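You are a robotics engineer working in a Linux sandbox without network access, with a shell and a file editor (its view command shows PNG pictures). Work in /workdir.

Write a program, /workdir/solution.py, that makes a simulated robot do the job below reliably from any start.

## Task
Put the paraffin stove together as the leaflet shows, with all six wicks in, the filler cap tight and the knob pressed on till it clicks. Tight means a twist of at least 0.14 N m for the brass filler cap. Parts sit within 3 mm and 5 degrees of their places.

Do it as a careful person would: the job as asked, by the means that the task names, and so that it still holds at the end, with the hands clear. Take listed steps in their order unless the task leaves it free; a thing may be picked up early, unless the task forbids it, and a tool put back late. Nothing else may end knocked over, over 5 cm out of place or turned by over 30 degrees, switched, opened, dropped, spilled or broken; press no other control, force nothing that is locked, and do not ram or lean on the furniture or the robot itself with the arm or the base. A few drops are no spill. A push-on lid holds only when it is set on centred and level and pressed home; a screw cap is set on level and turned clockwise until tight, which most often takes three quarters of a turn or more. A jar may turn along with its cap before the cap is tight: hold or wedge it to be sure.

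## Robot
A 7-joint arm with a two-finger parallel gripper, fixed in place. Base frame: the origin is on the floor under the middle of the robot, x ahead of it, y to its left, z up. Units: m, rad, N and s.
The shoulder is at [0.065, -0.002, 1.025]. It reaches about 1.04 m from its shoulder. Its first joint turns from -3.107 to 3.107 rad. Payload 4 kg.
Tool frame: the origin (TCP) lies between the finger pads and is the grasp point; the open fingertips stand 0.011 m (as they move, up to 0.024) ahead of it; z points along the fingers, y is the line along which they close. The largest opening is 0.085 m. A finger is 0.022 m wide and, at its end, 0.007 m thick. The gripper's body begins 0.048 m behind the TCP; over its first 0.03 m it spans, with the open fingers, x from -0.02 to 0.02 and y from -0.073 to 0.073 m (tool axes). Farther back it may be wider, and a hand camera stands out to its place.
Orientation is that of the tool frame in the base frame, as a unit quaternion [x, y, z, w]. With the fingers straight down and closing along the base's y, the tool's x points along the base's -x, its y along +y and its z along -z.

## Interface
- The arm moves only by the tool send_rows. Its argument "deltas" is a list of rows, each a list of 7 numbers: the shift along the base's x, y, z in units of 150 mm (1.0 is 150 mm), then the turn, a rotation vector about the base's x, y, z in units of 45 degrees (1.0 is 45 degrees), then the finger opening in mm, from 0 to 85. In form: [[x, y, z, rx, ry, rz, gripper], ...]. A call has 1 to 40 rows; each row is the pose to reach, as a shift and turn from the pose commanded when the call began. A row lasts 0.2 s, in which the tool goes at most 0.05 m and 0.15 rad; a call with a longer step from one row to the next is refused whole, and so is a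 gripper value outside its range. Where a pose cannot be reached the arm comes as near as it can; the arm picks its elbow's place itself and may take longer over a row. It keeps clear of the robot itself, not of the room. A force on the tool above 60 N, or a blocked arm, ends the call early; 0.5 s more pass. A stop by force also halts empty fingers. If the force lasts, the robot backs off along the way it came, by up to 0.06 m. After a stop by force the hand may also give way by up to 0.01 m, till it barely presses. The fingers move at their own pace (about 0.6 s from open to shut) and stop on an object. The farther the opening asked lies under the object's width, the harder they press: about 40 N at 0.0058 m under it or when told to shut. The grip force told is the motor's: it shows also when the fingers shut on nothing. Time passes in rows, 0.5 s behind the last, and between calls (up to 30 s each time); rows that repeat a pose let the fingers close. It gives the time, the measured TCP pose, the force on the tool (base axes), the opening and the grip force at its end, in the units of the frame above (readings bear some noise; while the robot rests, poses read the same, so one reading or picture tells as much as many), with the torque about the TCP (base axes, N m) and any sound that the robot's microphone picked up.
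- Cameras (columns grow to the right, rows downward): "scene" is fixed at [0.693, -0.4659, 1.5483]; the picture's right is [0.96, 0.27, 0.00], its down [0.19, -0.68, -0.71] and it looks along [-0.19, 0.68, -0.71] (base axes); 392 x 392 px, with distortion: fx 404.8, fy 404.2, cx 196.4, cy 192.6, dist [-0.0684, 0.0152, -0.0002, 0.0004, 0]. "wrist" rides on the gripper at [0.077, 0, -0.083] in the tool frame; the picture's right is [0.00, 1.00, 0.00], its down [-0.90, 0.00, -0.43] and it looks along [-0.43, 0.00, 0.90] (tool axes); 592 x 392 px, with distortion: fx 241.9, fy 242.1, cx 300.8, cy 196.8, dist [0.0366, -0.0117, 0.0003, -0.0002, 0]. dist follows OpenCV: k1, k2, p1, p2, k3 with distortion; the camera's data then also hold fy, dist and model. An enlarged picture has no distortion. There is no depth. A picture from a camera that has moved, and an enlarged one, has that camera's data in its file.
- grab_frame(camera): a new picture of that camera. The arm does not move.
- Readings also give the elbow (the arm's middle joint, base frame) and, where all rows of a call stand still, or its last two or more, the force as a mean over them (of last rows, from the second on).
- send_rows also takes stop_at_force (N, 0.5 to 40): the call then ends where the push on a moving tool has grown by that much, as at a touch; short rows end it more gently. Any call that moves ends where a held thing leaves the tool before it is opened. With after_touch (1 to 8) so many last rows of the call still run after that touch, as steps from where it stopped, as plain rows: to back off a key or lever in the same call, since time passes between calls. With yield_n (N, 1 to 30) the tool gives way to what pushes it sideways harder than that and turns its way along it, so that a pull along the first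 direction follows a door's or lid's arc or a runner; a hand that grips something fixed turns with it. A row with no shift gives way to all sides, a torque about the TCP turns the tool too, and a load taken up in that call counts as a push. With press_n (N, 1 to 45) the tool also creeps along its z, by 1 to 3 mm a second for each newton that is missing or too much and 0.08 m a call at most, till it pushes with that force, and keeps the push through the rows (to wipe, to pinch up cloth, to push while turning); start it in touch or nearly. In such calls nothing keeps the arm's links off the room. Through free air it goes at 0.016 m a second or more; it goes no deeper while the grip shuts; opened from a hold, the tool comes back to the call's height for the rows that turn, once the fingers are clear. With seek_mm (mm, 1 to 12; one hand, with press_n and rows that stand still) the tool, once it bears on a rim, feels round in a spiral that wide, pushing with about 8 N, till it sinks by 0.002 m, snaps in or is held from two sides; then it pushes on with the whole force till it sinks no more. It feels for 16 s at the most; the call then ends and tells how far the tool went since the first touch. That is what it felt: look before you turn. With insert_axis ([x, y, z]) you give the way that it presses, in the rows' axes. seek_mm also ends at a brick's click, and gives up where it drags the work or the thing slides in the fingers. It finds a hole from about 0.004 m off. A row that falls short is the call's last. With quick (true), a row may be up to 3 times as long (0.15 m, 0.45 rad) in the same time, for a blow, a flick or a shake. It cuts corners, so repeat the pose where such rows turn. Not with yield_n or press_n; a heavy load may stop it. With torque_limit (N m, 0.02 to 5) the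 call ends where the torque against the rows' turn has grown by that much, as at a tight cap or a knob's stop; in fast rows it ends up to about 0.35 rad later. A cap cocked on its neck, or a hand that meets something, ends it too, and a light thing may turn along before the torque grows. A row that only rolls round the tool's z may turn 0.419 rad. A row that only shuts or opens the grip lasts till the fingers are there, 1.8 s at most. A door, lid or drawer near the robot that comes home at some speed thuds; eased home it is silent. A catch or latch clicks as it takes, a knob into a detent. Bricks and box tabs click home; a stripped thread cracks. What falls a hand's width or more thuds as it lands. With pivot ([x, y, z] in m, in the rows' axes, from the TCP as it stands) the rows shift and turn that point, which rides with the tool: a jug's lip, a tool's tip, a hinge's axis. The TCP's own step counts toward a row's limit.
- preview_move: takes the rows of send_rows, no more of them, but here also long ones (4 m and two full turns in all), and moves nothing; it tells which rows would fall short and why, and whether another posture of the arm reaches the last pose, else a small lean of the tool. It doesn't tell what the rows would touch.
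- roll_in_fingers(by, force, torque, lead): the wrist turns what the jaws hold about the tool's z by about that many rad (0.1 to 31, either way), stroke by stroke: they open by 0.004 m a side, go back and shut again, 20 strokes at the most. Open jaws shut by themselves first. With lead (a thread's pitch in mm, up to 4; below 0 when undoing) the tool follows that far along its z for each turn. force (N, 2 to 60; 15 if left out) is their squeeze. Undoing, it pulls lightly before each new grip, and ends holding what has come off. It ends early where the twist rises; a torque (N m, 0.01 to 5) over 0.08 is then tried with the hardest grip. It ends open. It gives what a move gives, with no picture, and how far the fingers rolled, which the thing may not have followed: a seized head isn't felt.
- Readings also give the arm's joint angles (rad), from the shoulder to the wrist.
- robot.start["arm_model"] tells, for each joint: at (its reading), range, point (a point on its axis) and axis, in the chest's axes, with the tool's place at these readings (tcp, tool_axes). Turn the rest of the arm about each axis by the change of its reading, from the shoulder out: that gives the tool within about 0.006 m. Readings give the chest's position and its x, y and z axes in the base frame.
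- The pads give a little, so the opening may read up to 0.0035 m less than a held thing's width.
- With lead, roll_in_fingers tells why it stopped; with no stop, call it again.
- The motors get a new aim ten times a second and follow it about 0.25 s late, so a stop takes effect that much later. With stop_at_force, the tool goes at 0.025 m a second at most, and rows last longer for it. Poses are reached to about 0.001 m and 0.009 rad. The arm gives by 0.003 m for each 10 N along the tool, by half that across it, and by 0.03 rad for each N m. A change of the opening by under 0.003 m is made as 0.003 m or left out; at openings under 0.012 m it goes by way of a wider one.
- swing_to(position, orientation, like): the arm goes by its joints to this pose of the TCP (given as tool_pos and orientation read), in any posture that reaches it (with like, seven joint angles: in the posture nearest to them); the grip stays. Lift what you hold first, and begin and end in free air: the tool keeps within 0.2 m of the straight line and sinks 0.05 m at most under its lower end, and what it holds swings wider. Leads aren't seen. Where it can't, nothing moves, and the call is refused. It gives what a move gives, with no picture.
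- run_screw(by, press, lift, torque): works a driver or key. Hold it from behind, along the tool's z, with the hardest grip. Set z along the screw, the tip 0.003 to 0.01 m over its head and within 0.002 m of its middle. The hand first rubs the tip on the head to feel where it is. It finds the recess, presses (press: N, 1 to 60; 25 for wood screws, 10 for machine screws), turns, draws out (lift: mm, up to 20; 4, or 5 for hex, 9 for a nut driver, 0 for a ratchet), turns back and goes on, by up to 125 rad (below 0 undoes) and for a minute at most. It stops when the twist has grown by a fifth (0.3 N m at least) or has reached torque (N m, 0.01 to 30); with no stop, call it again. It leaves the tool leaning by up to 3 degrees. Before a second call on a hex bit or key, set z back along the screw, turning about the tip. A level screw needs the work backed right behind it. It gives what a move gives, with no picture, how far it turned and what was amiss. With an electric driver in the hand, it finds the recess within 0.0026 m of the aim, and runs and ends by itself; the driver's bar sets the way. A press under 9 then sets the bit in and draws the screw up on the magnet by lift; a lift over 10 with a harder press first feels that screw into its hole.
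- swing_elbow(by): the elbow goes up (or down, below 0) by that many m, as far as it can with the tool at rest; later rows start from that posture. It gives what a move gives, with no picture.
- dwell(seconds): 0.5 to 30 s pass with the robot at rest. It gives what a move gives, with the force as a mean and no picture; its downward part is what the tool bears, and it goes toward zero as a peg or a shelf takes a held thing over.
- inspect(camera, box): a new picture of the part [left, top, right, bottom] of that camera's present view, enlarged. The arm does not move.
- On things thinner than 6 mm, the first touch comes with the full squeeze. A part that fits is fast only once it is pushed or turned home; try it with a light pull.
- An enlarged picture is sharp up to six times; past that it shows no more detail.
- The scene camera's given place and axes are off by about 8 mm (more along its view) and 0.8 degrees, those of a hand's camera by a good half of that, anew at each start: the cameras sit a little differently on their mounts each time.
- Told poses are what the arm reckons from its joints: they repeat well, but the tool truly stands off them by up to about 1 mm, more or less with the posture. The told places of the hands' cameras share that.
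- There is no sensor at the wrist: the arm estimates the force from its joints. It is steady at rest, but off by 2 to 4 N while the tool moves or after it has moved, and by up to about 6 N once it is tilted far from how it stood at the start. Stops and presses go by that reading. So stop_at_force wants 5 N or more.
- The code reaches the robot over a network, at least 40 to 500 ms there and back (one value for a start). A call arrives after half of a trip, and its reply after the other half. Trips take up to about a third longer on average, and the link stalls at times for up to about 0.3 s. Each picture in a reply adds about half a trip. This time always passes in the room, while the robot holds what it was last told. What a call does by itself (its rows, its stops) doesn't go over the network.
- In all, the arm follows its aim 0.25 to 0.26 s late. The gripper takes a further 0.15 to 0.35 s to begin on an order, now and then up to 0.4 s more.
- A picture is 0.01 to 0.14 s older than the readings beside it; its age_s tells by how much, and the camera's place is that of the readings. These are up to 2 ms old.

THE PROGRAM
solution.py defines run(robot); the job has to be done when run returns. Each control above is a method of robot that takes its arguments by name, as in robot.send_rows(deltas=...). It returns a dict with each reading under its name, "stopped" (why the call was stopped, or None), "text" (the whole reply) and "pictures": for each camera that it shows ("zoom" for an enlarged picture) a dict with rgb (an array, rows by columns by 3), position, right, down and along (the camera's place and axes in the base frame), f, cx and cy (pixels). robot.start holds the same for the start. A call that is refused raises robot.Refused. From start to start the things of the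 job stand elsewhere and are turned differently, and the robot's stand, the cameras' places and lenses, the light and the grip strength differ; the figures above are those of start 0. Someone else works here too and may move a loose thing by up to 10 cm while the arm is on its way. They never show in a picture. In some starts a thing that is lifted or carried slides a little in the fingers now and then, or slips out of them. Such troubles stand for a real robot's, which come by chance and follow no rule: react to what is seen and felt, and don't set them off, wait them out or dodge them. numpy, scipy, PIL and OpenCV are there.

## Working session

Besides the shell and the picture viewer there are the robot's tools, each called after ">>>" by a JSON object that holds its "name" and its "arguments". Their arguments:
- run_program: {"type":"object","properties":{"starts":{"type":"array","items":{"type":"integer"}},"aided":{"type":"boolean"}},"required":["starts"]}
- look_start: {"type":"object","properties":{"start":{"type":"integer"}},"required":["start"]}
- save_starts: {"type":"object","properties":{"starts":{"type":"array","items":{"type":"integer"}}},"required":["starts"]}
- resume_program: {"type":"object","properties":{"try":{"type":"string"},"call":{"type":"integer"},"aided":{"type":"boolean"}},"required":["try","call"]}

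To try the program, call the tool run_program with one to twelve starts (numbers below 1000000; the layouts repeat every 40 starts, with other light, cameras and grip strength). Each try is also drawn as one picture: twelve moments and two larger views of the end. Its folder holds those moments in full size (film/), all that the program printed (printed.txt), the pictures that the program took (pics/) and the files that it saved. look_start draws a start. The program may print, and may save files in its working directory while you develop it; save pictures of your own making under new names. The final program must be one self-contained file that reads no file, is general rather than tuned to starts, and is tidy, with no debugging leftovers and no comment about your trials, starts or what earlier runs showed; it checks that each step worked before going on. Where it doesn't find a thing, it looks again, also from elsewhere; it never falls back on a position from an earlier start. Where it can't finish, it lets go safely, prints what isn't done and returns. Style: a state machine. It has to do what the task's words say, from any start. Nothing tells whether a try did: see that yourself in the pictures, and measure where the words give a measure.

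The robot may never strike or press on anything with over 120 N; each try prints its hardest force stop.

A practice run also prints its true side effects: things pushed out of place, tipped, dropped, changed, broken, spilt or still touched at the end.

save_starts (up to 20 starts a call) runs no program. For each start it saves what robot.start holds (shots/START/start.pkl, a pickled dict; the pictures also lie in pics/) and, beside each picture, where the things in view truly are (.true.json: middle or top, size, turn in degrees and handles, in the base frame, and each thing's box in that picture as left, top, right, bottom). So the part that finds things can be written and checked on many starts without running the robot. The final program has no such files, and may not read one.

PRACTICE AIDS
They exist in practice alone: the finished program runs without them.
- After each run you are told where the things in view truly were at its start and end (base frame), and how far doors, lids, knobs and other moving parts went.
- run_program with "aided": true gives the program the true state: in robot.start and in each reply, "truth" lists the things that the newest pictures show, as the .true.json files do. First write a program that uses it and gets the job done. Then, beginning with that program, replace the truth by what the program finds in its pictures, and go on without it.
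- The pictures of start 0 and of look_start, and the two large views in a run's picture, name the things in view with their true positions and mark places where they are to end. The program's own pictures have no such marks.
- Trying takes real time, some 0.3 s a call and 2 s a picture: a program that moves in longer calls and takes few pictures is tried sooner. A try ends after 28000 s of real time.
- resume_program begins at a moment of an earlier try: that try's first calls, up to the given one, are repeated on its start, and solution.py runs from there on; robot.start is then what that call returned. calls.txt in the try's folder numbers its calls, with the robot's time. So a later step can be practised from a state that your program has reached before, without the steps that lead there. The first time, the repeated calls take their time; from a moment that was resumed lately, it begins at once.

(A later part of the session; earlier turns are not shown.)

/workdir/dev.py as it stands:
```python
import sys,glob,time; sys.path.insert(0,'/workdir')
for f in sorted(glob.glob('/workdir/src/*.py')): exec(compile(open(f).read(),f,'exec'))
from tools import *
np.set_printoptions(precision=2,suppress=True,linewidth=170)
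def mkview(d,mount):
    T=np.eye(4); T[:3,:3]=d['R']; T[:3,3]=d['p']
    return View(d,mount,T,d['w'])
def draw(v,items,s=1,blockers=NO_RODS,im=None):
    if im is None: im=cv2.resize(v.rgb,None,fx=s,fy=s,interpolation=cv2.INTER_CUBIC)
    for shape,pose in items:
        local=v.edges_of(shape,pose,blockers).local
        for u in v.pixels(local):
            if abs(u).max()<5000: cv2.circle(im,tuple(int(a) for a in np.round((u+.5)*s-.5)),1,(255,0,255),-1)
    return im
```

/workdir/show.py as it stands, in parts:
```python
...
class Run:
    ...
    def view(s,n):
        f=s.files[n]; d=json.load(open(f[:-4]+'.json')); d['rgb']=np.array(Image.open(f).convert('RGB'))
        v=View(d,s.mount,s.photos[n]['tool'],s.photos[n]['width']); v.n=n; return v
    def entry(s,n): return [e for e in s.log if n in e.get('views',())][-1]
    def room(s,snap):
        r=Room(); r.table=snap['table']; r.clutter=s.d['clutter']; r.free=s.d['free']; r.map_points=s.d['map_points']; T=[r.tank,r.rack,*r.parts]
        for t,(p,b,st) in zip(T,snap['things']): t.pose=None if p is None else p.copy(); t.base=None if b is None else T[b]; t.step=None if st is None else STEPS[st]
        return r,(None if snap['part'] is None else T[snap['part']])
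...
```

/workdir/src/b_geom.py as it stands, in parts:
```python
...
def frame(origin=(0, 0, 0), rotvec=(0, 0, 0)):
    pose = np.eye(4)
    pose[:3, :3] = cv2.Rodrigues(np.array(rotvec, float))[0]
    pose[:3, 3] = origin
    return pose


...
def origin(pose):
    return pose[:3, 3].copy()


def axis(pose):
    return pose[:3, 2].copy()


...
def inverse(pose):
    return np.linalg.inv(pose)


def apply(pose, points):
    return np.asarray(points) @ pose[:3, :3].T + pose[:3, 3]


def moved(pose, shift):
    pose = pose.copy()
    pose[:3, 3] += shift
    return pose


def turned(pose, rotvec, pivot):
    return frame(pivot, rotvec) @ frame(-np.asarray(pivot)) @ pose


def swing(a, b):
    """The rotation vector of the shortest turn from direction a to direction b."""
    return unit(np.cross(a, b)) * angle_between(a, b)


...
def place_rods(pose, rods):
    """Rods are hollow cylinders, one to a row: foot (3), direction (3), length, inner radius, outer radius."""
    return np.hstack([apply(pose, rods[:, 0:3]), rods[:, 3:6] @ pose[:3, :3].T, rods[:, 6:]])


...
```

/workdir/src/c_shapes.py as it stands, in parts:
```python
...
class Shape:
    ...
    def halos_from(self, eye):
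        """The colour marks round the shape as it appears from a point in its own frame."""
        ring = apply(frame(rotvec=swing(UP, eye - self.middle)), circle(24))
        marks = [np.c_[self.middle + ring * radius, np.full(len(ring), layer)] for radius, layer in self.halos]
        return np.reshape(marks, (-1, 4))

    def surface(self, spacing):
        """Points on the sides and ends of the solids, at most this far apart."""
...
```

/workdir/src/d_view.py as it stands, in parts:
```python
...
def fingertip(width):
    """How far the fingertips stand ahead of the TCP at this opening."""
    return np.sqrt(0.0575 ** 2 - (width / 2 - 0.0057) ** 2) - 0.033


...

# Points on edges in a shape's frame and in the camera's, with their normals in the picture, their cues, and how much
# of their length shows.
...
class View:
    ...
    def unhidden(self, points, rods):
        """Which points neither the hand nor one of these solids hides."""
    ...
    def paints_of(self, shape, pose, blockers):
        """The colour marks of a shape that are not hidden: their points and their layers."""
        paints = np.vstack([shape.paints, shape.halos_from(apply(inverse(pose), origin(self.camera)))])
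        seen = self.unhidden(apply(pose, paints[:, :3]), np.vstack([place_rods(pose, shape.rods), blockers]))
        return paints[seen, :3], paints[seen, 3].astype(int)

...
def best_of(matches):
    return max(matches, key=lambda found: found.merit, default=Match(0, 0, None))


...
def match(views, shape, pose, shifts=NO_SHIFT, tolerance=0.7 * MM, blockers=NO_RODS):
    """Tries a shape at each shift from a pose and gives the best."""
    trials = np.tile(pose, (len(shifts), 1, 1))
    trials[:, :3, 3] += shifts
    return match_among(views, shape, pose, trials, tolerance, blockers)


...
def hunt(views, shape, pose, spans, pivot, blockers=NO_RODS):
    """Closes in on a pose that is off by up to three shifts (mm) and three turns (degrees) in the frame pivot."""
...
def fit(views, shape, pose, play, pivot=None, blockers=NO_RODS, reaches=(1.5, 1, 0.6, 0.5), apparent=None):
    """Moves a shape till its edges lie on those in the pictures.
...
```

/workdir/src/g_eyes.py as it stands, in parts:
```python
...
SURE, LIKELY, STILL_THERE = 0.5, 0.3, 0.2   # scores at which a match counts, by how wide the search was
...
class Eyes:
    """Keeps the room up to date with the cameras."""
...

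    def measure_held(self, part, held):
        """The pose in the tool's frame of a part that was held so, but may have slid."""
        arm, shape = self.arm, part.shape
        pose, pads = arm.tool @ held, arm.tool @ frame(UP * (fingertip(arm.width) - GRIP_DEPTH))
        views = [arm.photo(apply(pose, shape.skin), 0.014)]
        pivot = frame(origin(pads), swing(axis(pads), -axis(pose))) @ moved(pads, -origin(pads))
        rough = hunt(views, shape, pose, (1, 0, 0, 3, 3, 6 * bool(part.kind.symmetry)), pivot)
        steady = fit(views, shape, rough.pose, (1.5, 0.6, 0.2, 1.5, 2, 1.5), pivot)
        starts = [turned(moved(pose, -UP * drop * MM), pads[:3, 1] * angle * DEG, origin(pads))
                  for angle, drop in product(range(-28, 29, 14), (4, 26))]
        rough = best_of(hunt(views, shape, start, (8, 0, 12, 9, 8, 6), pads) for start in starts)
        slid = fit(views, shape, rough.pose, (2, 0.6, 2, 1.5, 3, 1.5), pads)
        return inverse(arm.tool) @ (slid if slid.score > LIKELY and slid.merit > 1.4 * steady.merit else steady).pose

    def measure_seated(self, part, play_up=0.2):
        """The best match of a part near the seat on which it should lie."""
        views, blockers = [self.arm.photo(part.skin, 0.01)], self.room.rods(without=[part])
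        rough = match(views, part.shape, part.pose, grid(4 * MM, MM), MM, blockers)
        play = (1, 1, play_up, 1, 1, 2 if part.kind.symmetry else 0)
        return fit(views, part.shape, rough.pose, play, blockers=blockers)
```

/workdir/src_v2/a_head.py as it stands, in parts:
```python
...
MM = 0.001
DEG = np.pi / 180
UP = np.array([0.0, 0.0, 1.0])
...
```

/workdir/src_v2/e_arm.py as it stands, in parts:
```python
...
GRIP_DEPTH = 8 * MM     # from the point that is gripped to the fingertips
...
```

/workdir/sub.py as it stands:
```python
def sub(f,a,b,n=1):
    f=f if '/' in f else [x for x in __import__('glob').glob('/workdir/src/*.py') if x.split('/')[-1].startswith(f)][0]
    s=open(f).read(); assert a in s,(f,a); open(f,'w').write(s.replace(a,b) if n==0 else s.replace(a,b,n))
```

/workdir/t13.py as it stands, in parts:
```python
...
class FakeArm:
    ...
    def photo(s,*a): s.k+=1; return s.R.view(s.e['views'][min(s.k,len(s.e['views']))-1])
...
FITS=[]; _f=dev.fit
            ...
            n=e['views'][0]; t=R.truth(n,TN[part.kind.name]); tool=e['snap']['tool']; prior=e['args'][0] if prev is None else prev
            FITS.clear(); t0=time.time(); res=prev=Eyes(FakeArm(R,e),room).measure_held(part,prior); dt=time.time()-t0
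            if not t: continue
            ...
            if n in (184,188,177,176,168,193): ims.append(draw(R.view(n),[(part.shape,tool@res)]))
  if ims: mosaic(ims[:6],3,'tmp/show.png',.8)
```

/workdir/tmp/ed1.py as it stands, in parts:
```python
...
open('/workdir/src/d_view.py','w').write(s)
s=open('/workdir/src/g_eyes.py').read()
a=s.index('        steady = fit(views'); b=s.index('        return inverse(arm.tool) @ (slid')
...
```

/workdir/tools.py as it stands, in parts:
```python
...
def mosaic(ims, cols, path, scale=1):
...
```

```bash
cd /workdir && cat tmp/o1.txt tmp/o2.txt | awk 'NF<3 || $NF>1.2 || $(NF-2)>6 || /pan/' 
```

```text
020_start3
43 wick 0.43/13 0.43/13 err(tool) [-0.7 -0.5 -0.7] yaw err 0.0 tilt 1 fit 1.0 w 10.0 0.3s apart 16.3 ratio 1.03
44 wick 0.57/18 0.47/13 err(tool) [-0.4 -0.1 -1. ] yaw err 0.0 tilt 0 fit 0.8 w 10.0 0.6s apart 8.3 ratio 0.72
47 wick 0.51/15 0.48/12 err(tool) [-0.2 -0.5 -0.3] yaw err 0.0 tilt 0 fit 0.6 w 10.0 0.4s apart 30.8 ratio 0.81
53 wick 0.63/19 0.55/19 err(tool) [ 0.1  0.4 -0.2] yaw err 0.0 tilt 1 fit 0.4 w 9.6 0.3s apart 23.5 ratio 1.02
54 wick 0.68/19 0.50/16 err(tool) [-0.4  0.7 -0.4] yaw err -0.0 tilt 1 fit 0.2 w 9.6 0.3s apart 25.2 ratio 0.85
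63 wick 0.57/17 0.49/15 err(tool) [-0.2 -0.6  0.5] yaw err -0.0 tilt 2 fit 1.1 w 10.0 0.3s apart 21.4 ratio 0.88
64 wick 0.57/17 0.53/16 err(tool) [-0.4 -0.8 -0.6] yaw err -0.0 tilt 1 fit 1.2 w 10.0 0.5s apart 12.4 ratio 0.95
67 wick 0.55/17 0.50/15 err(tool) [ 0.4 -0.5 -0.1] yaw err -0.0 tilt 1 fit 0.7 w 10.0 0.3s apart 11.5 ratio 0.87
73 wick 0.67/21 0.56/18 err(tool) [-0.2 -0.2 -0.2] yaw err 0.0 tilt 1 fit 0.7 w 10.0 0.3s apart 14.2 ratio 0.87
74 wick 0.62/19 0.55/17 err(tool) [-0.2  0.2  0.2] yaw err -0.0 tilt 1 fit 0.3 w 10.0 0.3s apart 13.4 ratio 0.89
77 wick 0.70/23 0.66/21 err(tool) [ 0.3 -0.3  0.1] yaw err -0.0 tilt 0 fit 0.4 w 10.0 0.3s apart 18.7 ratio 0.95
83 wick 0.67/21 0.66/23 err(tool) [-0.8 -0.2  0.1] yaw err 0.0 tilt 1 fit 0.8 w 9.6 0.3s apart 12.0 ratio 1.09
84 wick 0.58/18 0.57/19 err(tool) [-0.7 -0.1  0.3] yaw err -0.0 tilt 1 fit 1.0 w 9.6 0.3s apart 10.4 ratio 1.01
87 wick 0.63/20 0.64/21 err(tool) [-0.4 -0.4 -0.3] yaw err -0.0 tilt 0 fit 0.4 w 9.6 0.3s apart 7.1 ratio 1.04
93 wick 0.61/19 0.63/21 err(tool) [ 0.7 -0.7 -0.5] yaw err -0.0 tilt 1 fit 0.5 w 10.0 0.3s apart 12.3 ratio 1.12
94 wick 0.66/20 0.55/18 err(tool) [ 0.7 -0.6 -0.3] yaw err 0.0 tilt 1 fit 1.2 w 10.0 0.3s apart 19.8 ratio 0.87
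97 wick 0.69/22 0.63/20 err(tool) [ 0.   0.2 -0.6] yaw err -0.0 tilt 0 fit 0.1 w 10.0 0.4s apart 13.9 ratio 0.90
103 inner sleeve 0.62/40 0.67/42 err(tool) [-0.   0.4  0.6] yaw err -0.0 tilt 0 fit 1.7 w 45.1 0.7s apart 7.3 ratio 1.05
104 inner sleeve 0.78/50 0.77/49 err(tool) [-0.2  0.2 -0.4] yaw err -0.0 tilt 0 fit 0.6 w 45.1 0.6s apart 9.7 ratio 1.00
113 outer sleeve 0.55/41 0.74/58 err(tool) [ 0.9  0.1 -1. ] yaw err 0.0 tilt 0 fit 0.6 w 3.7 0.4s apart 6.2 ratio 1.43
127 chimney 0.46/36 0.49/40 err(tool) [-0.6 -0.3 -0.4] yaw err 0.0 tilt 0 fit 0.2 w 3.7 0.7s apart 10.5 ratio 1.11
148 leg 0.60/26 0.54/22 err(tool) [-0.3 -0.7  0.3] yaw err -0.0 tilt 0 fit 0.4 w 17.0 0.9s apart 10.3 ratio 0.84
159 leg 0.51/22 0.57/24 err(tool) [-0.7 -0.8  0.3] yaw err 0.0 tilt 0 fit 0.2 w 17.0 1.2s apart 23.1 ratio 1.09
197 pan support 0.78/100 0.78/100 err(tool) [-0.1  1.1  0.4] yaw err 0.6 tilt 0 fit 0.9 w 5.9 1.7s apart 0.1 ratio 1.00
198 pan support 0.81/104 0.80/103 err(tool) [ 0.3 -0.4  0.4] yaw err 0.0 tilt 0 fit 0.8 w 5.9 1.9s apart 0.1 ratio 0.99
202 pan support 0.79/101 0.80/103 err(tool) [ 0.7 -0.4  0.6] yaw err -0.2 tilt 0 fit 0.3 w 5.9 1.0s apart 0.5 ratio 1.02
206 pan support 0.79/101 0.78/100 err(tool) [ 0.3 -0.5  0.1] yaw err 0.1 tilt 1 fit 0.3 w 5.9 1.1s apart 0.8 ratio 0.99
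210 pan support 0.77/98 0.79/101 err(tool) [ 0.5  0.2 -0.4] yaw err -0.5 tilt 3 fit 1.5 w 5.9 0.9s apart 1.5 ratio 1.03
214 pan support 0.75/96 0.79/100 err(tool) [ 0.2 -0.4 -1.3] yaw err -0.6 tilt 1 fit 1.1 w 5.9 1.1s apart 2.3 ratio 1.04
218 pan support 0.76/95 0.79/100 err(tool) [-0.4 -0.2 -0.6] yaw err 0.1 tilt 1 fit 0.9 w 5.9 1.4s apart 2.3 ratio 1.05
222 pan support 0.76/95 0.79/100 err(tool) [ 0.5 -0.2 -0.2] yaw err -0.0 tilt 1 fit 1.5 w 5.9 1.1s apart 2.3 ratio 1.05
225 pan support 0.73/92 0.77/96 err(tool) [-0.3 -0.3  0.1] yaw err -0.5 tilt 0 fit 0.6 w 5.9 1.0s apart 1.1 ratio 1.04
226 pan support 0.79/100 0.80/102 err(tool) [-0.1 -0.4  0.2] yaw err 0.7 tilt 0 fit 1.1 w 5.9 0.7s apart 1.2 ratio 1.02
230 pan support 0.76/96 0.77/98 err(tool) [-0.1 -0.2 -0.1] yaw err 0.6 tilt 0 fit 1.1 w 5.9 1.3s apart 0.7 ratio 1.03
231 pan support 0.80/101 0.80/99 err(tool) [-0.9  0.8  0.1] yaw err -0.2 tilt 1 fit 1.5 w 5.9 1.4s apart 0.5 ratio 0.99
235 pan support 0.80/100 0.81/101 err(tool) [ 0.2 -0.2  0.4] yaw err -0.5 tilt 1 fit 0.4 w 5.9 2.4s apart 0.3 ratio 1.01
239 pan support 0.80/100 0.80/100 err(tool) [ 0.1 -0.4  0.6] yaw err -0.3 tilt 1 fit 0.1 w 5.9 1.0s apart 0.5 ratio 1.00
240 pan support 0.79/97 0.79/98 err(tool) [-0.7 -0.8 -0.1] yaw err -0.1 tilt 4 fit 4.1 w 5.9 1.8s apart 0.5 ratio 1.01
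244 pan support 0.73/89 0.75/93 err(tool) [-1.  -0.2  0.1] yaw err -0.3 tilt 4 fit 4.5 w 5.9 1.4s apart 1.3 ratio 1.04
247 pan support 0.71/89 0.75/95 err(tool) [-0.2 -0.9 -0.9] yaw err -0.1 tilt 0 fit 1.0 w 5.9 1.5s apart 1.9 ratio 1.07
248 pan support 0.70/88 0.76/97 err(tool) [ 0.1 -0.1 -0.3] yaw err 0.4 tilt 2 fit 2.9 w 5.9 1.7s apart 2.0 ratio 1.10
252 pan support 0.78/100 0.76/98 err(tool) [-0.  -0.5 -0.4] yaw err 0.1 tilt 1 fit 0.9 w 5.9 2.1s apart 1.2 ratio 0.98
256 pan support 0.79/99 0.74/93 err(tool) [ 0.5 -0.6 -0.5] yaw err -0.1 tilt 2 fit 2.2 w 5.9 1.3s apart 1.8 ratio 0.94
260 pan support 0.77/98 0.77/97 err(tool) [-0.3 -1.  -0.3] yaw err -0.1 tilt 1 fit 1.8 w 5.9 2.7s apart 0.9 ratio 1.00
261 pan support 0.78/99 0.78/97 err(tool) [-0.2  0.3  0.2] yaw err -0.1 tilt 1 fit 0.5 w 5.9 2.1s apart 1.9 ratio 0.98
265 pan support 0.80/101 0.80/100 err(tool) [-0.3 -0.2 -0.2] yaw err -0.6 tilt 1 fit 0.4 w 5.9 0.6s apart 0.5 ratio 0.99
269 pan support 0.78/97 0.78/96 err(tool) [-0.5 -0.1  0.1] yaw err -0.6 tilt 1 fit 0.5 w 5.9 0.8s apart 0.8 ratio 0.99
272 pan support 0.72/90 0.72/90 err(tool) [-1.2 -0.3 -0. ] yaw err 0.4 tilt 0 fit 1.1 w 5.9 1.4s apart 0.4 ratio 0.99
273 pan support 0.75/93 0.74/93 err(tool) [-0.9  0.1 -0.4] yaw err -0.2 tilt 0 fit 0.9 w 5.9 0.7s apart 0.6 ratio 1.00
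277 pan support 0.72/89 0.73/90 err(tool) [-1.3  0.3  0.3] yaw err -0.2 tilt 0 fit 0.9 w 5.9 0.6s apart 0.3 ratio 1.01
020_start2
31 filler cap 0.62/18 0.70/22 err(tool) [0.8 0.4 0.3] yaw err -0.0 tilt 1 fit 2.5 w 32.0 0.3s apart 4.1 ratio 1.25
43 wick 0.51/13 0.36/9 err(tool) [-1.2 -0.5 -0.7] yaw err 0.0 tilt 1 fit 0.3 w 9.6 0.3s apart 31.9 ratio 0.72
44 wick 0.65/18 0.52/16 err(tool) [-1.2 -1.4 -0.2] yaw err 0.0 tilt 1 fit 0.8 w 9.6 0.3s apart 20.5 ratio 0.89
47 wick 0.64/18 0.53/15 err(tool) [ 0.3 -0.7  0.1] yaw err 0.0 tilt 1 fit 0.4 w 9.6 0.3s apart 17.1 ratio 0.87
53 wick 0.62/18 0.42/12 err(tool) [-0.4  0.1  0.2] yaw err 0.0 tilt 1 fit 0.1 w 10.0 0.6s apart 19.4 ratio 0.69
54 wick 0.80/24 0.67/21 err(tool) [ 0.5 -0.8 -0.3] yaw err 0.0 tilt 1 fit 0.9 w 10.0 0.4s apart 16.0 ratio 0.90
63 wick 0.60/18 0.35/10 err(tool) [ 0.2 -0.2  0.4] yaw err -0.0 tilt 1 fit 0.4 w 10.0 0.4s apart 31.2 ratio 0.55
64 wick 0.64/18 0.59/20 err(tool) [ 0.4 -1.  -0.6] yaw err 0.0 tilt 1 fit 0.7 w 10.0 0.4s apart 21.7 ratio 1.10
67 wick 0.66/18 0.61/18 err(tool) [-0.3 -0.4 -0.6] yaw err 0.0 tilt 0 fit 0.3 w 10.0 0.4s apart 13.7 ratio 1.00
73 wick 0.49/13 0.42/13 err(tool) [-0.7  0.1  0.2] yaw err -0.0 tilt 1 fit 0.6 w 10.0 0.4s apart 29.7 ratio 0.99
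74 wick 0.63/21 0.62/22 err(tool) [-1.  -0.1 -0.3] yaw err -0.0 tilt 1 fit 0.5 w 10.0 0.4s apart 23.8 ratio 1.03
77 wick 0.63/20 0.63/21 err(tool) [-0.4 -1.1  0.2] yaw err -0.0 tilt 0 fit 0.4 w 10.0 0.6s apart 13.4 ratio 1.06
83 wick 0.56/18 0.59/19 err(tool) [-1.  -0.6 -0. ] yaw err 0.0 tilt 1 fit 0.2 w 10.0 0.4s apart 9.5 ratio 1.04
84 wick 0.56/18 0.55/18 err(tool) [ 0.1  0.1 -0.7] yaw err 0.0 tilt 1 fit 0.6 w 10.0 0.3s apart 13.8 ratio 0.99
87 wick 0.60/20 0.53/17 err(tool) [-0.4 -0.6  0. ] yaw err 0.0 tilt 0 fit 0.2 w 10.0 0.3s apart 11.6 ratio 0.87
93 wick 0.41/12 0.41/14 err(tool) [ 1.  -0.2 -0.4] yaw err 0.0 tilt 1 fit 2.5 w 10.0 0.3s apart 34.9 ratio 1.11
94 wick 0.47/13 0.56/18 err(tool) [ 11.6  -0.2 -23.9] yaw err -0.0 tilt 1 fit 3.0 w 10.0 0.3s apart 27.3 ratio 1.41
97 wick 0.56/19 0.47/15 err(tool) [ 11.1   0.6 -24.4] yaw err -0.0 tilt 0 fit 4.6 w 10.0 0.4s apart 15.0 ratio 0.80
103 inner sleeve 0.68/45 0.68/44 err(tool) [0.1 0.1 0.1] yaw err 0.0 tilt 0 fit 1.5 w 45.2 0.6s apart 9.9 ratio 0.97
104 inner sleeve 0.65/41 0.65/41 err(tool) [ 0.4 -0.2 -0.1] yaw err 0.0 tilt 1 fit 0.4 w 45.2 0.4s apart 10.8 ratio 1.00
157 leg 0.68/32 0.60/28 err(tool) [ 0.5 -0.6 -0.6] yaw err 0.0 tilt 1 fit 0.6 w 17.6 0.9s apart 13.3 ratio 0.88
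161 leg 0.63/28 0.58/25 err(tool) [-0.9 -0.9  0.1] yaw err -0.0 tilt 0 fit 0.2 w 17.6 1.1s apart 24.3 ratio 0.88
171 leg 0.55/25 0.53/23 err(tool) [-1.3 -1.  -0.6] yaw err 0.0 tilt 0 fit 0.3 w 17.2 1.0s apart 14.7 ratio 0.94
225 pan support 0.69/85 0.71/87 err(tool) [-0.1  0.5 -0.9] yaw err 1.6 tilt 0 fit 1.5 w 6.0 0.8s apart 1.7 ratio 1.03
226 pan support 0.71/89 0.73/91 err(tool) [-0.7  0.9 -0.4] yaw err 0.5 tilt 0 fit 0.9 w 6.0 1.0s apart 0.9 ratio 1.02
230 pan support 0.73/91 0.74/92 err(tool) [-0.   0.3 -0.4] yaw err 0.6 tilt 1 fit 0.5 w 6.0 1.1s apart 1.0 ratio 1.01
020_start1
44 wick 0.43/11 0.57/15 err(tool) [-0.2  0.7  0.4] yaw err -0.0 tilt 1 fit 0.8 w 9.9 0.5s apart 12.3 ratio 1.40
45 wick 0.61/16 0.49/12 err(tool) [-0.3  0.4  0.3] yaw err 0.0 tilt 1 fit 0.7 w 9.9 0.5s apart 8.3 ratio 0.74
48 wick 0.58/16 0.54/14 err(tool) [ 0.4 -0.1 -0.4] yaw err 0.0 tilt 0 fit 0.1 w 9.9 0.3s apart 10.0 ratio 0.85
54 wick 0.75/20 0.60/18 err(tool) [ 0.4 -0.4 -0.1] yaw err 0.0 tilt 1 fit 0.4 w 9.9 0.3s apart 16.0 ratio 0.87
58 wick 0.76/21 0.62/18 err(tool) [ 0.2 -0.5 -0. ] yaw err -0.0 tilt 0 fit 0.4 w 9.9 0.3s apart 17.4 ratio 0.90
64 wick 0.72/20 0.66/19 err(tool) [-0.4 -0.4 -0.1] yaw err 0.0 tilt 0 fit 0.4 w 9.9 0.3s apart 11.1 ratio 0.95
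65 wick 0.66/17 0.47/15 err(tool) [ 0.6 -1.  -0.3] yaw err -0.0 tilt 0 fit 0.6 w 9.9 0.3s apart 25.6 ratio 0.88
68 wick 0.64/17 0.53/19 err(tool) [ 0.2 -0.4  0.5] yaw err -0.0 tilt 0 fit 0.0 w 9.9 0.3s apart 22.9 ratio 1.09
74 wick 0.72/20 0.57/17 err(tool) [ 0.7 -0.5 -0.2] yaw err 0.0 tilt 0 fit 0.1 w 9.9 0.3s apart 15.2 ratio 0.83
75 wick 0.75/21 0.54/16 err(tool) [ 0.9 -0.1  0.5] yaw err 0.0 tilt 0 fit 0.1 w 9.9 0.3s apart 18.7 ratio 0.78
78 wick 0.74/20 0.63/21 err(tool) [ 0.6 -0.5 -0.5] yaw err 0.0 tilt 0 fit 0.1 w 9.9 0.3s apart 18.7 ratio 1.06
84 wick 0.67/20 0.54/18 err(tool) [ 0.4 -0.8 -1.3] yaw err -0.0 tilt 1 fit 0.6 w 9.9 0.3s apart 17.8 ratio 0.90
85 wick 0.62/19 0.49/16 err(tool) [ 0.3 -0.5 -1. ] yaw err 0.0 tilt 0 fit 1.1 w 9.9 0.3s apart 12.6 ratio 0.87
88 wick 0.67/21 0.53/18 err(tool) [ 1.   0.2 -1.3] yaw err 0.0 tilt 0 fit 0.3 w 9.9 0.3s apart 8.7 ratio 0.85
94 wick 0.73/20 0.75/21 err(tool) [-1.   0.2 -0. ] yaw err -0.0 tilt 1 fit 0.3 w 9.7 0.3s apart 7.3 ratio 1.02
95 wick 0.76/21 0.66/19 err(tool) [-0.2  0.3  0.1] yaw err -0.0 tilt 1 fit 0.9 w 9.7 0.3s apart 11.8 ratio 0.91
124 chimney 0.68/63 0.70/64 err(tool) [-0.8  0.4 -0.9] yaw err 0.0 tilt 1 fit 0.9 w 3.7 0.6s apart 6.6 ratio 1.02
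148 leg 0.64/29 0.53/19 err(tool) [-0.1 -0.1  0.5] yaw err -0.0 tilt 0 fit 0.2 w 17.7 0.5s apart 70.6 ratio 0.67
152 leg 0.62/27 0.56/22 err(tool) [-0.8  0.1  0.4] yaw err 0.0 tilt 0 fit 0.3 w 17.7 1.3s apart 22.9 ratio 0.82
162 leg 0.53/24 0.53/23 err(tool) [-0.3  1.3  0. ] yaw err 0.0 tilt 0 fit 0.3 w 17.7 0.9s apart 26.8 ratio 0.96
020_start0
35 filler cap 0.64/19 0.36/10 err(tool) [ 0.4  0.1 -0.5] yaw err 0.0 tilt 2 fit 5.1 w 31.5 0.3s apart 14.0 ratio 0.50
43 wick 0.30/8 0.48/15 err(tool) [ 12.9   0.1 -23.5] yaw err 0.0 tilt 1 fit 5.2 w 9.9 0.3s apart 27.4 ratio 1.90
44 wick 0.42/13 0.39/12 err(tool) [ 12.4  -0.2 -23.7] yaw err 0.0 tilt 1 fit 4.5 w 9.9 0.7s apart 6.3 ratio 0.90
45 wick 0.50/16 0.53/18 err(tool) [ 13.   -0.4 -23. ] yaw err 0.0 tilt 5 fit 1.8 w 9.9 0.6s apart 15.0 ratio 1.13
48 wick 0.48/15 0.51/17 err(tool) [ 13.1  -0.1 -24.4] yaw err -0.0 tilt 5 fit 1.5 w 9.9 0.7s apart 19.2 ratio 1.13
54 wick 0.50/15 0.44/13 err(tool) [-0.5 -1.7 -0.3] yaw err -0.0 tilt 1 fit 0.7 w 9.6 0.4s apart 16.3 ratio 0.90
55 wick 0.56/17 0.54/18 err(tool) [-1.5 -0.8  0.4] yaw err 0.0 tilt 0 fit 0.4 w 9.6 0.4s apart 28.0 ratio 1.08
58 wick 0.64/19 0.55/19 err(tool) [-1.2 -1.2  0.6] yaw err -0.0 tilt 0 fit 0.1 w 9.6 0.5s apart 18.5 ratio 0.96
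64 wick 0.55/17 0.59/20 err(tool) [ 0.2 -1.  -0.5] yaw err -0.0 tilt 0 fit 0.2 w 9.9 0.6s apart 12.3 ratio 1.18
65 wick 0.58/18 0.57/17 err(tool) [-0.5 -0.6  0.1] yaw err -0.0 tilt 0 fit 0.6 w 9.9 0.4s apart 18.6 ratio 0.95
68 wick 0.57/19 0.59/19 err(tool) [ 0.3 -1.  -0.2] yaw err 0.0 tilt 0 fit 0.3 w 9.9 0.5s apart 14.6 ratio 1.01
74 wick 0.57/19 0.61/21 err(tool) [-0.3 -1.3  0.7] yaw err -0.0 tilt 0 fit 0.1 w 9.9 0.6s apart 11.1 ratio 1.12
75 wick 0.53/17 0.54/17 err(tool) [-0.4 -1.6 -0.2] yaw err 0.0 tilt 1 fit 0.7 w 9.9 0.5s apart 25.7 ratio 1.01
78 wick 0.63/21 0.63/20 err(tool) [-0.2 -1.1 -0.1] yaw err 0.0 tilt 0 fit 0.1 w 9.9 0.5s apart 14.8 ratio 0.94
84 wick 0.53/17 0.63/20 err(tool) [ 1.  -0.4 -0.1] yaw err 0.0 tilt 0 fit 0.5 w 9.9 0.6s apart 11.2 ratio 1.19
85 wick 0.53/18 0.56/20 err(tool) [-0.  -1.2 -0.1] yaw err 0.0 tilt 0 fit 0.3 w 9.9 0.3s apart 15.2 ratio 1.08
88 wick 0.58/20 0.57/20 err(tool) [-0.  -0.6 -0.5] yaw err 0.0 tilt 0 fit 0.2 w 9.9 0.7s apart 17.0 ratio 1.00
94 wick 0.45/14 0.43/14 err(tool) [ 0.3 -0.5 -0.8] yaw err 0.0 tilt 1 fit 0.2 w 9.9 0.6s apart 27.5 ratio 1.00
95 wick 0.52/16 0.57/19 err(tool) [ 0.2 -1.4  0. ] yaw err 0.0 tilt 1 fit 0.5 w 9.9 0.6s apart 17.7 ratio 1.18
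98 wick 0.54/17 0.56/19 err(tool) [ 0.4 -0.5 -1. ] yaw err 0.0 tilt 0 fit 0.1 w 9.9 0.4s apart 22.1 ratio 1.07
115 outer sleeve 0.62/46 0.63/47 err(tool) [ 0.2 -0.4  0.1] yaw err 0.0 tilt 1 fit 0.8 w 3.6 0.4s apart 6.1 ratio 1.01
124 chimney 0.69/63 0.73/67 err(tool) [ 0.6 -0.7 -0.7] yaw err 0.0 tilt 0 fit 0.2 w 2.1 1.0s apart 6.6 ratio 1.07
125 chimney 0.52/44 0.67/60 err(tool) [-0.4 -0.   2.9] yaw err -0.0 tilt 3 fit 3.1 w 1.5 0.8s apart 2.4 ratio 1.34
128 chimney 0.57/49 0.68/61 err(tool) [ 0.1 -0.5  2.6] yaw err -0.0 tilt 3 fit 3.2 w 1.5 0.7s apart 1.8 ratio 1.24
129 chimney 0.54/47 0.75/67 err(tool) [ 0.1 -0.6 -0.2] yaw err -0.0 tilt 1 fit 0.6 w 1.5 1.1s apart 3.3 ratio 1.45
151 leg 0.70/32 0.66/29 err(tool) [ 1.3 -0.9  1. ] yaw err 0.0 tilt 1 fit 0.6 w 17.7 0.9s apart 7.9 ratio 0.91
155 leg 0.50/21 0.53/21 err(tool) [-1.1 -1.  -0.1] yaw err 0.0 tilt 0 fit 1.0 w 17.7 1.0s apart 25.4 ratio 1.01
165 leg 0.50/21 0.54/21 err(tool) [ 3.  -1.   0.5] yaw err 0.0 tilt 0 fit 3.0 w 17.1 1.2s apart 16.7 ratio 1.03
```

```bash
cd /workdir && cat > t14.py <<'EOF'
from t13 import *
ims=[]
for a in sys.argv[1:]:
    run,n=a.split(':'); R=Run(run); n=int(n); e=R.entry(n); room,part=R.room(e['snap']); FITS.clear()
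    Eyes(FakeArm(R,e),room).measure_held(part,e['args'][0])
    for m in FITS:
        ims.append(draw(R.view(n),[(part.shape,m.pose)])); cv2.putText(ims[-1],'%s %.2f/%.0f'%(a,m.score,m.merit),(5,20),0,.6,(255,255,0),2)
mosaic(ims,2 if len(ims)<=4 else 3,'tmp/show.png',1 if len(ims)<=4 else .8)
EOF
python t14.py 020_start0:43 020_start2:94
```

```text
(no output)
```

View /workdir/tmp/show.png

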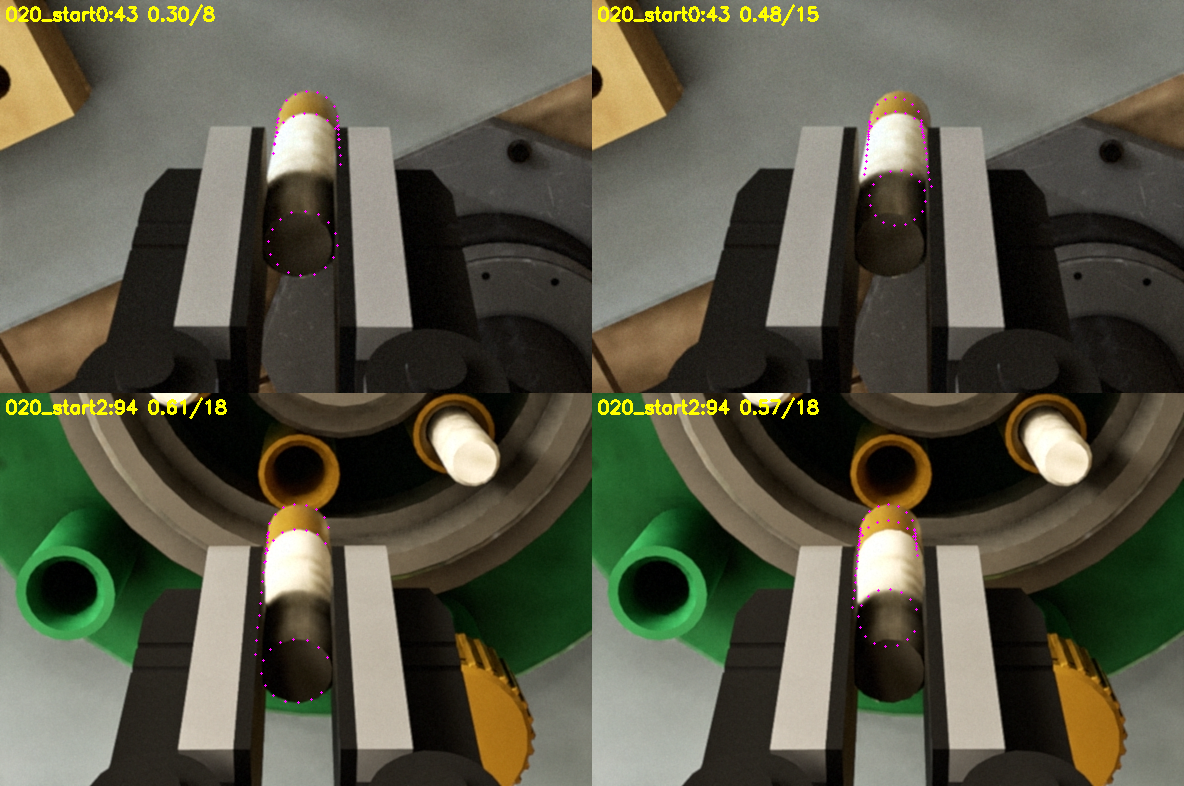

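```bash
cd /workdir && cat > tmp/ed2.py <<'EOF'
import sys; sys.path.insert(0,'/workdir')
from sub import sub
sub('d_','''# Points on edges in''','''def between_pads(points, width):
    """Which of these points in the tool frame lie between the finger pads."""
    return (abs(points - UP * (fingertip(width) - 0.019)) < (0.011, width / 2 + 0.002, 0.018)).all(-1)


# Points on edges in''')
sub('d_','''        """The colour marks of a shape that are not hidden: their points and their layers."""
        paints = np.vstack([shape.paints, shape.halos_from(apply(inverse(pose), origin(self.camera)))])
        seen = self.unhidden(apply(pose, paints[:, :3]), np.vstack([place_rods(pose, shape.rods), blockers]))
''','''        """The colour marks of a shape that are neither hidden nor in the fingers' shade: their points and layers."""
        paints = np.vstack([shape.paints, shape.halos_from(apply(inverse(pose), origin(self.camera)))])
        seen = self.unhidden(apply(pose, paints[:, :3]), np.vstack([place_rods(pose, shape.rods), blockers]))
        seen &= ~between_pads(apply(inverse(self.tool) @ pose, paints[:, :3]), min(self.width, 0.012))
''')
s=open('/workdir/src/g_eyes.py').read()
a=s.index('    def measure_held'); b=s.index('    def measure_seated')
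s=s[:a]+'''    def is_pinched(self, part, pose):
        return between_pads(apply(inverse(self.arm.tool) @ pose, part.shape.surface(3 * MM)), self.arm.width).any()

    def measure_held(self, part, held):
        """The pose in the tool's frame of a part that was held so, but may have slid."""
        arm, shape = self.arm, part.shape
        pose, pads = arm.tool @ held, arm.tool @ frame(UP * (fingertip(arm.width) - GRIP_DEPTH))
        views = [arm.photo(apply(pose, shape.skin), 0.014)]
        pivot = frame(origin(pads), swing(axis(pads), -axis(pose))) @ moved(pads, -origin(pads))
        rough = hunt(views, shape, pose, (1, 0, 0, 3, 2, 6 * bool(part.kind.symmetry)), pivot)
        steady = best_of(fit(views, shape, start, (1.5, 0.6, 0.2, 1.5, 2, 1.5), pivot) for start in (pose, rough.pose))
        starts = [turned(moved(pose, -UP * drop * MM), pads[:3, 1] * angle * DEG, origin(pads))
                  for angle, drop in product(range(-28, 29, 14), (0, 12, 28))]
        found = [hunt(views, shape, start, (8, 0, 8, 9, 8, 6), pads) for start in starts]
        rough = best_of([steady, *(other for other in found if self.is_pinched(part, other.pose))])
        slid = fit(views, shape, rough.pose, (2, 0.6, 2, 1.5, 3, 1.5), pads)
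        return inverse(arm.tool) @ (slid if slid.score > LIKELY and slid.merit > 1.3 * steady.merit else steady).pose

'''+s[b:]
open('/workdir/src/g_eyes.py','w').write(s)
s=open('/workdir/t13.py').read().replace("prev=Eyes(FakeArm(R,e),room).measure_held(part,prior);","prev=Eyes(FakeArm(R,e),room).measure_held(part,prior); FITS[:2]=[best_of(FITS[:2])];")
open('/workdir/t13.py','w').write(s)
EOF
python tmp/ed2.py; (python t13.py . 020_start3 020_start2 > tmp/o1.txt & python t13.py . 020_start1 020_start0 > tmp/o2.txt; wait); cat > t15.py <<'EOF'
import re,numpy as np,collections
E=collections.defaultdict(list)
for f in ('tmp/o1.txt','tmp/o2.txt'):
    for l in open(f):
        m=re.match(r'(\d+) (\D+) (\S+)/.*err\(tool\) \[(.*?)\].*tilt (\d+) fit (\S+).*apart (\S+) ratio (\S+)',l)
        if not m: print(l.strip()); continue
        e=np.array(m[4].split(),float); E[m[2]].append([*e,int(m[5])-float(m[6]),float(m[3])])
        if float(m[8])>1.15 or abs(e).max()>1.8 or abs(int(m[5])-float(m[6]))>1.6: print(l.strip())
for k,v in E.items(): v=np.array(v); print(k,len(v),'mean',v.mean(0).round(2),'sd',v.std(0).round(2),'min score',v[:,4].min())
EOF
python t15.py
```

```text
020_start3
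31 filler cap 0.71/22 0.73/22 err(tool) [-0.5  1.6 -0.4] yaw err 0.0 tilt 0 fit 3.0 w 31.4 0.3s apart 1.3 ratio 1.01
73 wick 0.62/19 0.68/24 err(tool) [-0.2 -0.2 -0.2] yaw err 0.0 tilt 1 fit 0.7 w 10.0 0.4s apart 9.3 ratio 1.25
113 outer sleeve 0.55/41 0.73/57 err(tool) [ 0.9  0.2 -1.1] yaw err -0.0 tilt 0 fit 0.6 w 3.7 0.5s apart 6.3 ratio 1.41
159 leg 0.40/16 0.53/22 err(tool) [ 3.4 -1.5  0.4] yaw err 0.0 tilt 0 fit 3.3 w 17.0 1.7s apart 8.7 ratio 1.42
184 top ring 0.40/21 0.61/34 err(tool) [-0.1  0.9 -1.4] yaw err 0.0 tilt 5 fit 4.5 w 1.9 1.1s apart 8.1 ratio 1.65
240 pan support 0.64/76 0.80/99 err(tool) [-0.7 -0.8 -0.2] yaw err -0.1 tilt 4 fit 3.9 w 5.9 1.5s apart 2.3 ratio 1.30
020_start2
31 filler cap 0.60/17 0.66/21 err(tool) [0.9 0.2 0.3] yaw err -0.0 tilt 1 fit 0.7 w 32.0 0.4s apart 3.1 ratio 1.21
83 wick 0.52/17 0.60/20 err(tool) [-1.  -0.6 -0.1] yaw err -0.0 tilt 1 fit 0.2 w 10.0 0.4s apart 10.8 ratio 1.17
147 leg 0.76/35 0.76/34 err(tool) [-0.1 -2.  -0.3] yaw err 0.0 tilt 4 fit 4.0 w 17.6 0.5s apart 0.1 ratio 0.98
177 top ring 0.56/31 0.64/40 err(tool) [-0.1 -0.9 -0.2] yaw err -0.0 tilt 0 fit 0.2 w 2.7 0.8s apart 3.5 ratio 1.28
225 pan support 0.68/83 0.70/87 err(tool) [ 0.4  0.6 -0.1] yaw err 1.4 tilt 0 fit 2.1 w 6.0 0.9s apart 2.3 ratio 1.05
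020_start1
36 filler cap 0.69/21 0.73/24 err(tool) [0.6 0.5 0.5] yaw err -0.0 tilt 1 fit 0.2 w 31.5 0.3s apart 2.1 ratio 1.16
162 leg 0.43/18 0.57/24 err(tool) [8.9 2.  5.1] yaw err -0.0 tilt 0 fit 10.1 w 17.7 1.4s apart 23.7 ratio 1.37
168 top ring 0.52/11 0.56/12 err(tool) [ 2.5  1.1 -4.2] yaw err -0.1 tilt 1 fit 3.3 w 2.8 1.2s apart 6.3 ratio 1.09
169 top ring 0.53/11 0.57/13 err(tool) [ 2.4  0.5 -4. ] yaw err 0.0 tilt 1 fit 3.0 w 2.8 1.0s apart 11.8 ratio 1.16
170 top ring 0.47/10 0.53/11 err(tool) [ 2.2  0.1 -3.7] yaw err 0.5 tilt 2 fit 4.3 w 2.8 1.6s apart 19.1 ratio 1.16
173 top ring 0.49/11 0.49/11 err(tool) [ 1.3 -0.  -3.5] yaw err 0.8 tilt 2 fit 3.1 w 2.8 2.1s apart 7.7 ratio 1.01
182 top ring 0.50/10 0.54/12 err(tool) [ 1.   0.8 -0.3] yaw err -1.4 tilt 1 fit 2.2 w 2.8 1.0s apart 3.5 ratio 1.23
185 top ring 0.47/9 0.52/11 err(tool) [ 0.8  0.1 -1.3] yaw err -1.2 tilt 2 fit 2.4 w 2.8 1.3s apart 12.6 ratio 1.16
190 top ring 0.55/22 0.61/25 err(tool) [-2.   0.3 -0.9] yaw err 1.1 tilt 1 fit 2.2 w 3.9 0.9s apart 3.7 ratio 1.15
205 top ring 0.62/25 0.62/25 err(tool) [ 0.6 -0.4 -1.9] yaw err 0.3 tilt 1 fit 2.2 w 3.9 1.0s apart 3.5 ratio 0.99
020_start0
43 wick 0.38/11 0.45/13 err(tool) [-0.  -0.3 -0.3] yaw err 0.0 tilt 1 fit 0.4 w 9.9 0.4s apart 14.1 ratio 1.20
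54 wick 0.46/13 0.58/19 err(tool) [ 4.5 -1.4 -8.1] yaw err 0.0 tilt 1 fit 2.1 w 9.6 0.5s apart 10.3 ratio 1.46
55 wick 0.62/21 0.55/17 err(tool) [ 3.4 -0.6 -7.5] yaw err 0.0 tilt 0 fit 2.1 w 9.6 0.5s apart 11.3 ratio 0.80
58 wick 0.70/24 0.70/24 err(tool) [ 3.8 -0.8 -7.2] yaw err -0.0 tilt 0 fit 2.2 w 9.6 0.6s apart 0.4 ratio 1.00
125 chimney 0.51/43 0.69/62 err(tool) [0.3 0.  1.5] yaw err 0.0 tilt 3 fit 3.2 w 1.5 1.6s apart 3.9 ratio 1.44
155 leg 0.44/18 0.54/22 err(tool) [-0.2 -1.   0.2] yaw err -0.0 tilt 0 fit 0.1 w 17.7 1.2s apart 21.0 ratio 1.22
165 leg 0.43/17 0.57/24 err(tool) [11.8  1.3 -0.4] yaw err -0.0 tilt 0 fit 9.3 w 17.1 1.4s apart 19.3 ratio 1.39
193 top ring 0.49/18 0.57/22 err(tool) [-0.4 -1.  -0.9] yaw err 0.5 tilt 1 fit 1.9 w 2.7 0.8s apart 3.8 ratio 1.23
194 top ring 0.53/18 0.59/22 err(tool) [-0.6 -0.4 -0.8] yaw err -0.5 tilt 1 fit 2.3 w 2.7 0.8s apart 3.3 ratio 1.21
198 top ring 0.52/22 0.57/24 err(tool) [-0.  -0.8  1. ] yaw err -1.1 tilt 1 fit 3.0 w 2.1 0.7s apart 5.7 ratio 1.11
213 top ring 0.54/20 0.62/25 err(tool) [-0.3 -0.7 -0.6] yaw err -0.1 tilt 1 fit 1.9 w 2.7 1.1s apart 3.5 ratio 1.26
214 top ring 0.58/21 0.62/25 err(tool) [ 0.  -0.4 -1.1] yaw err -0.5 tilt 1 fit 2.1 w 2.7 0.8s apart 4.4 ratio 1.18
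filler cap 12 mean [ 0.48  0.11  0.07 -0.16  0.68] sd [0.65 0.63 0.48 1.15 0.04] min score 0.6
wick 73 mean [ 0.12 -0.45 -0.54  0.    0.7 ] sd [0.94 0.48 1.53 0.58 0.12] min score 0.38
inner sleeve 12 mean [ 0.18 -0.38  0.07 -0.38  0.73] sd [0.53 0.44 0.28 0.33 0.06] min score 0.63
outer sleeve 12 mean [ 0.32 -0.08  0.07 -0.02  0.67] sd [0.66 0.49 0.49 0.39 0.05] min score 0.55
chimney 15 mean [-0.03 -0.2   0.03 -0.18  0.65] sd [0.52 0.41 0.84 0.3  0.09] min score 0.49
leg 37 mean [ 0.75 -0.54  0.33 -0.7   0.68] sd [2.45 0.86 0.89 2.24 0.12] min score 0.4
top ring 62 mean [ 0.03 -0.09 -0.65 -0.51  0.57] sd [0.8  0.52 1.06 0.71 0.05] min score 0.4
pan support 30 mean [-0.17 -0.12 -0.11 -0.3   0.76] sd [0.51 0.49 0.43 0.76 0.04] min score 0.64
```

```bash
cd /workdir && sed -i 's/for m in FITS:/for m in (best_of(FITS[:2]),FITS[2]):/' t14.py && python t14.py 020_start0:165 020_start1:162 020_start1:169
```

```text
(no output)
```

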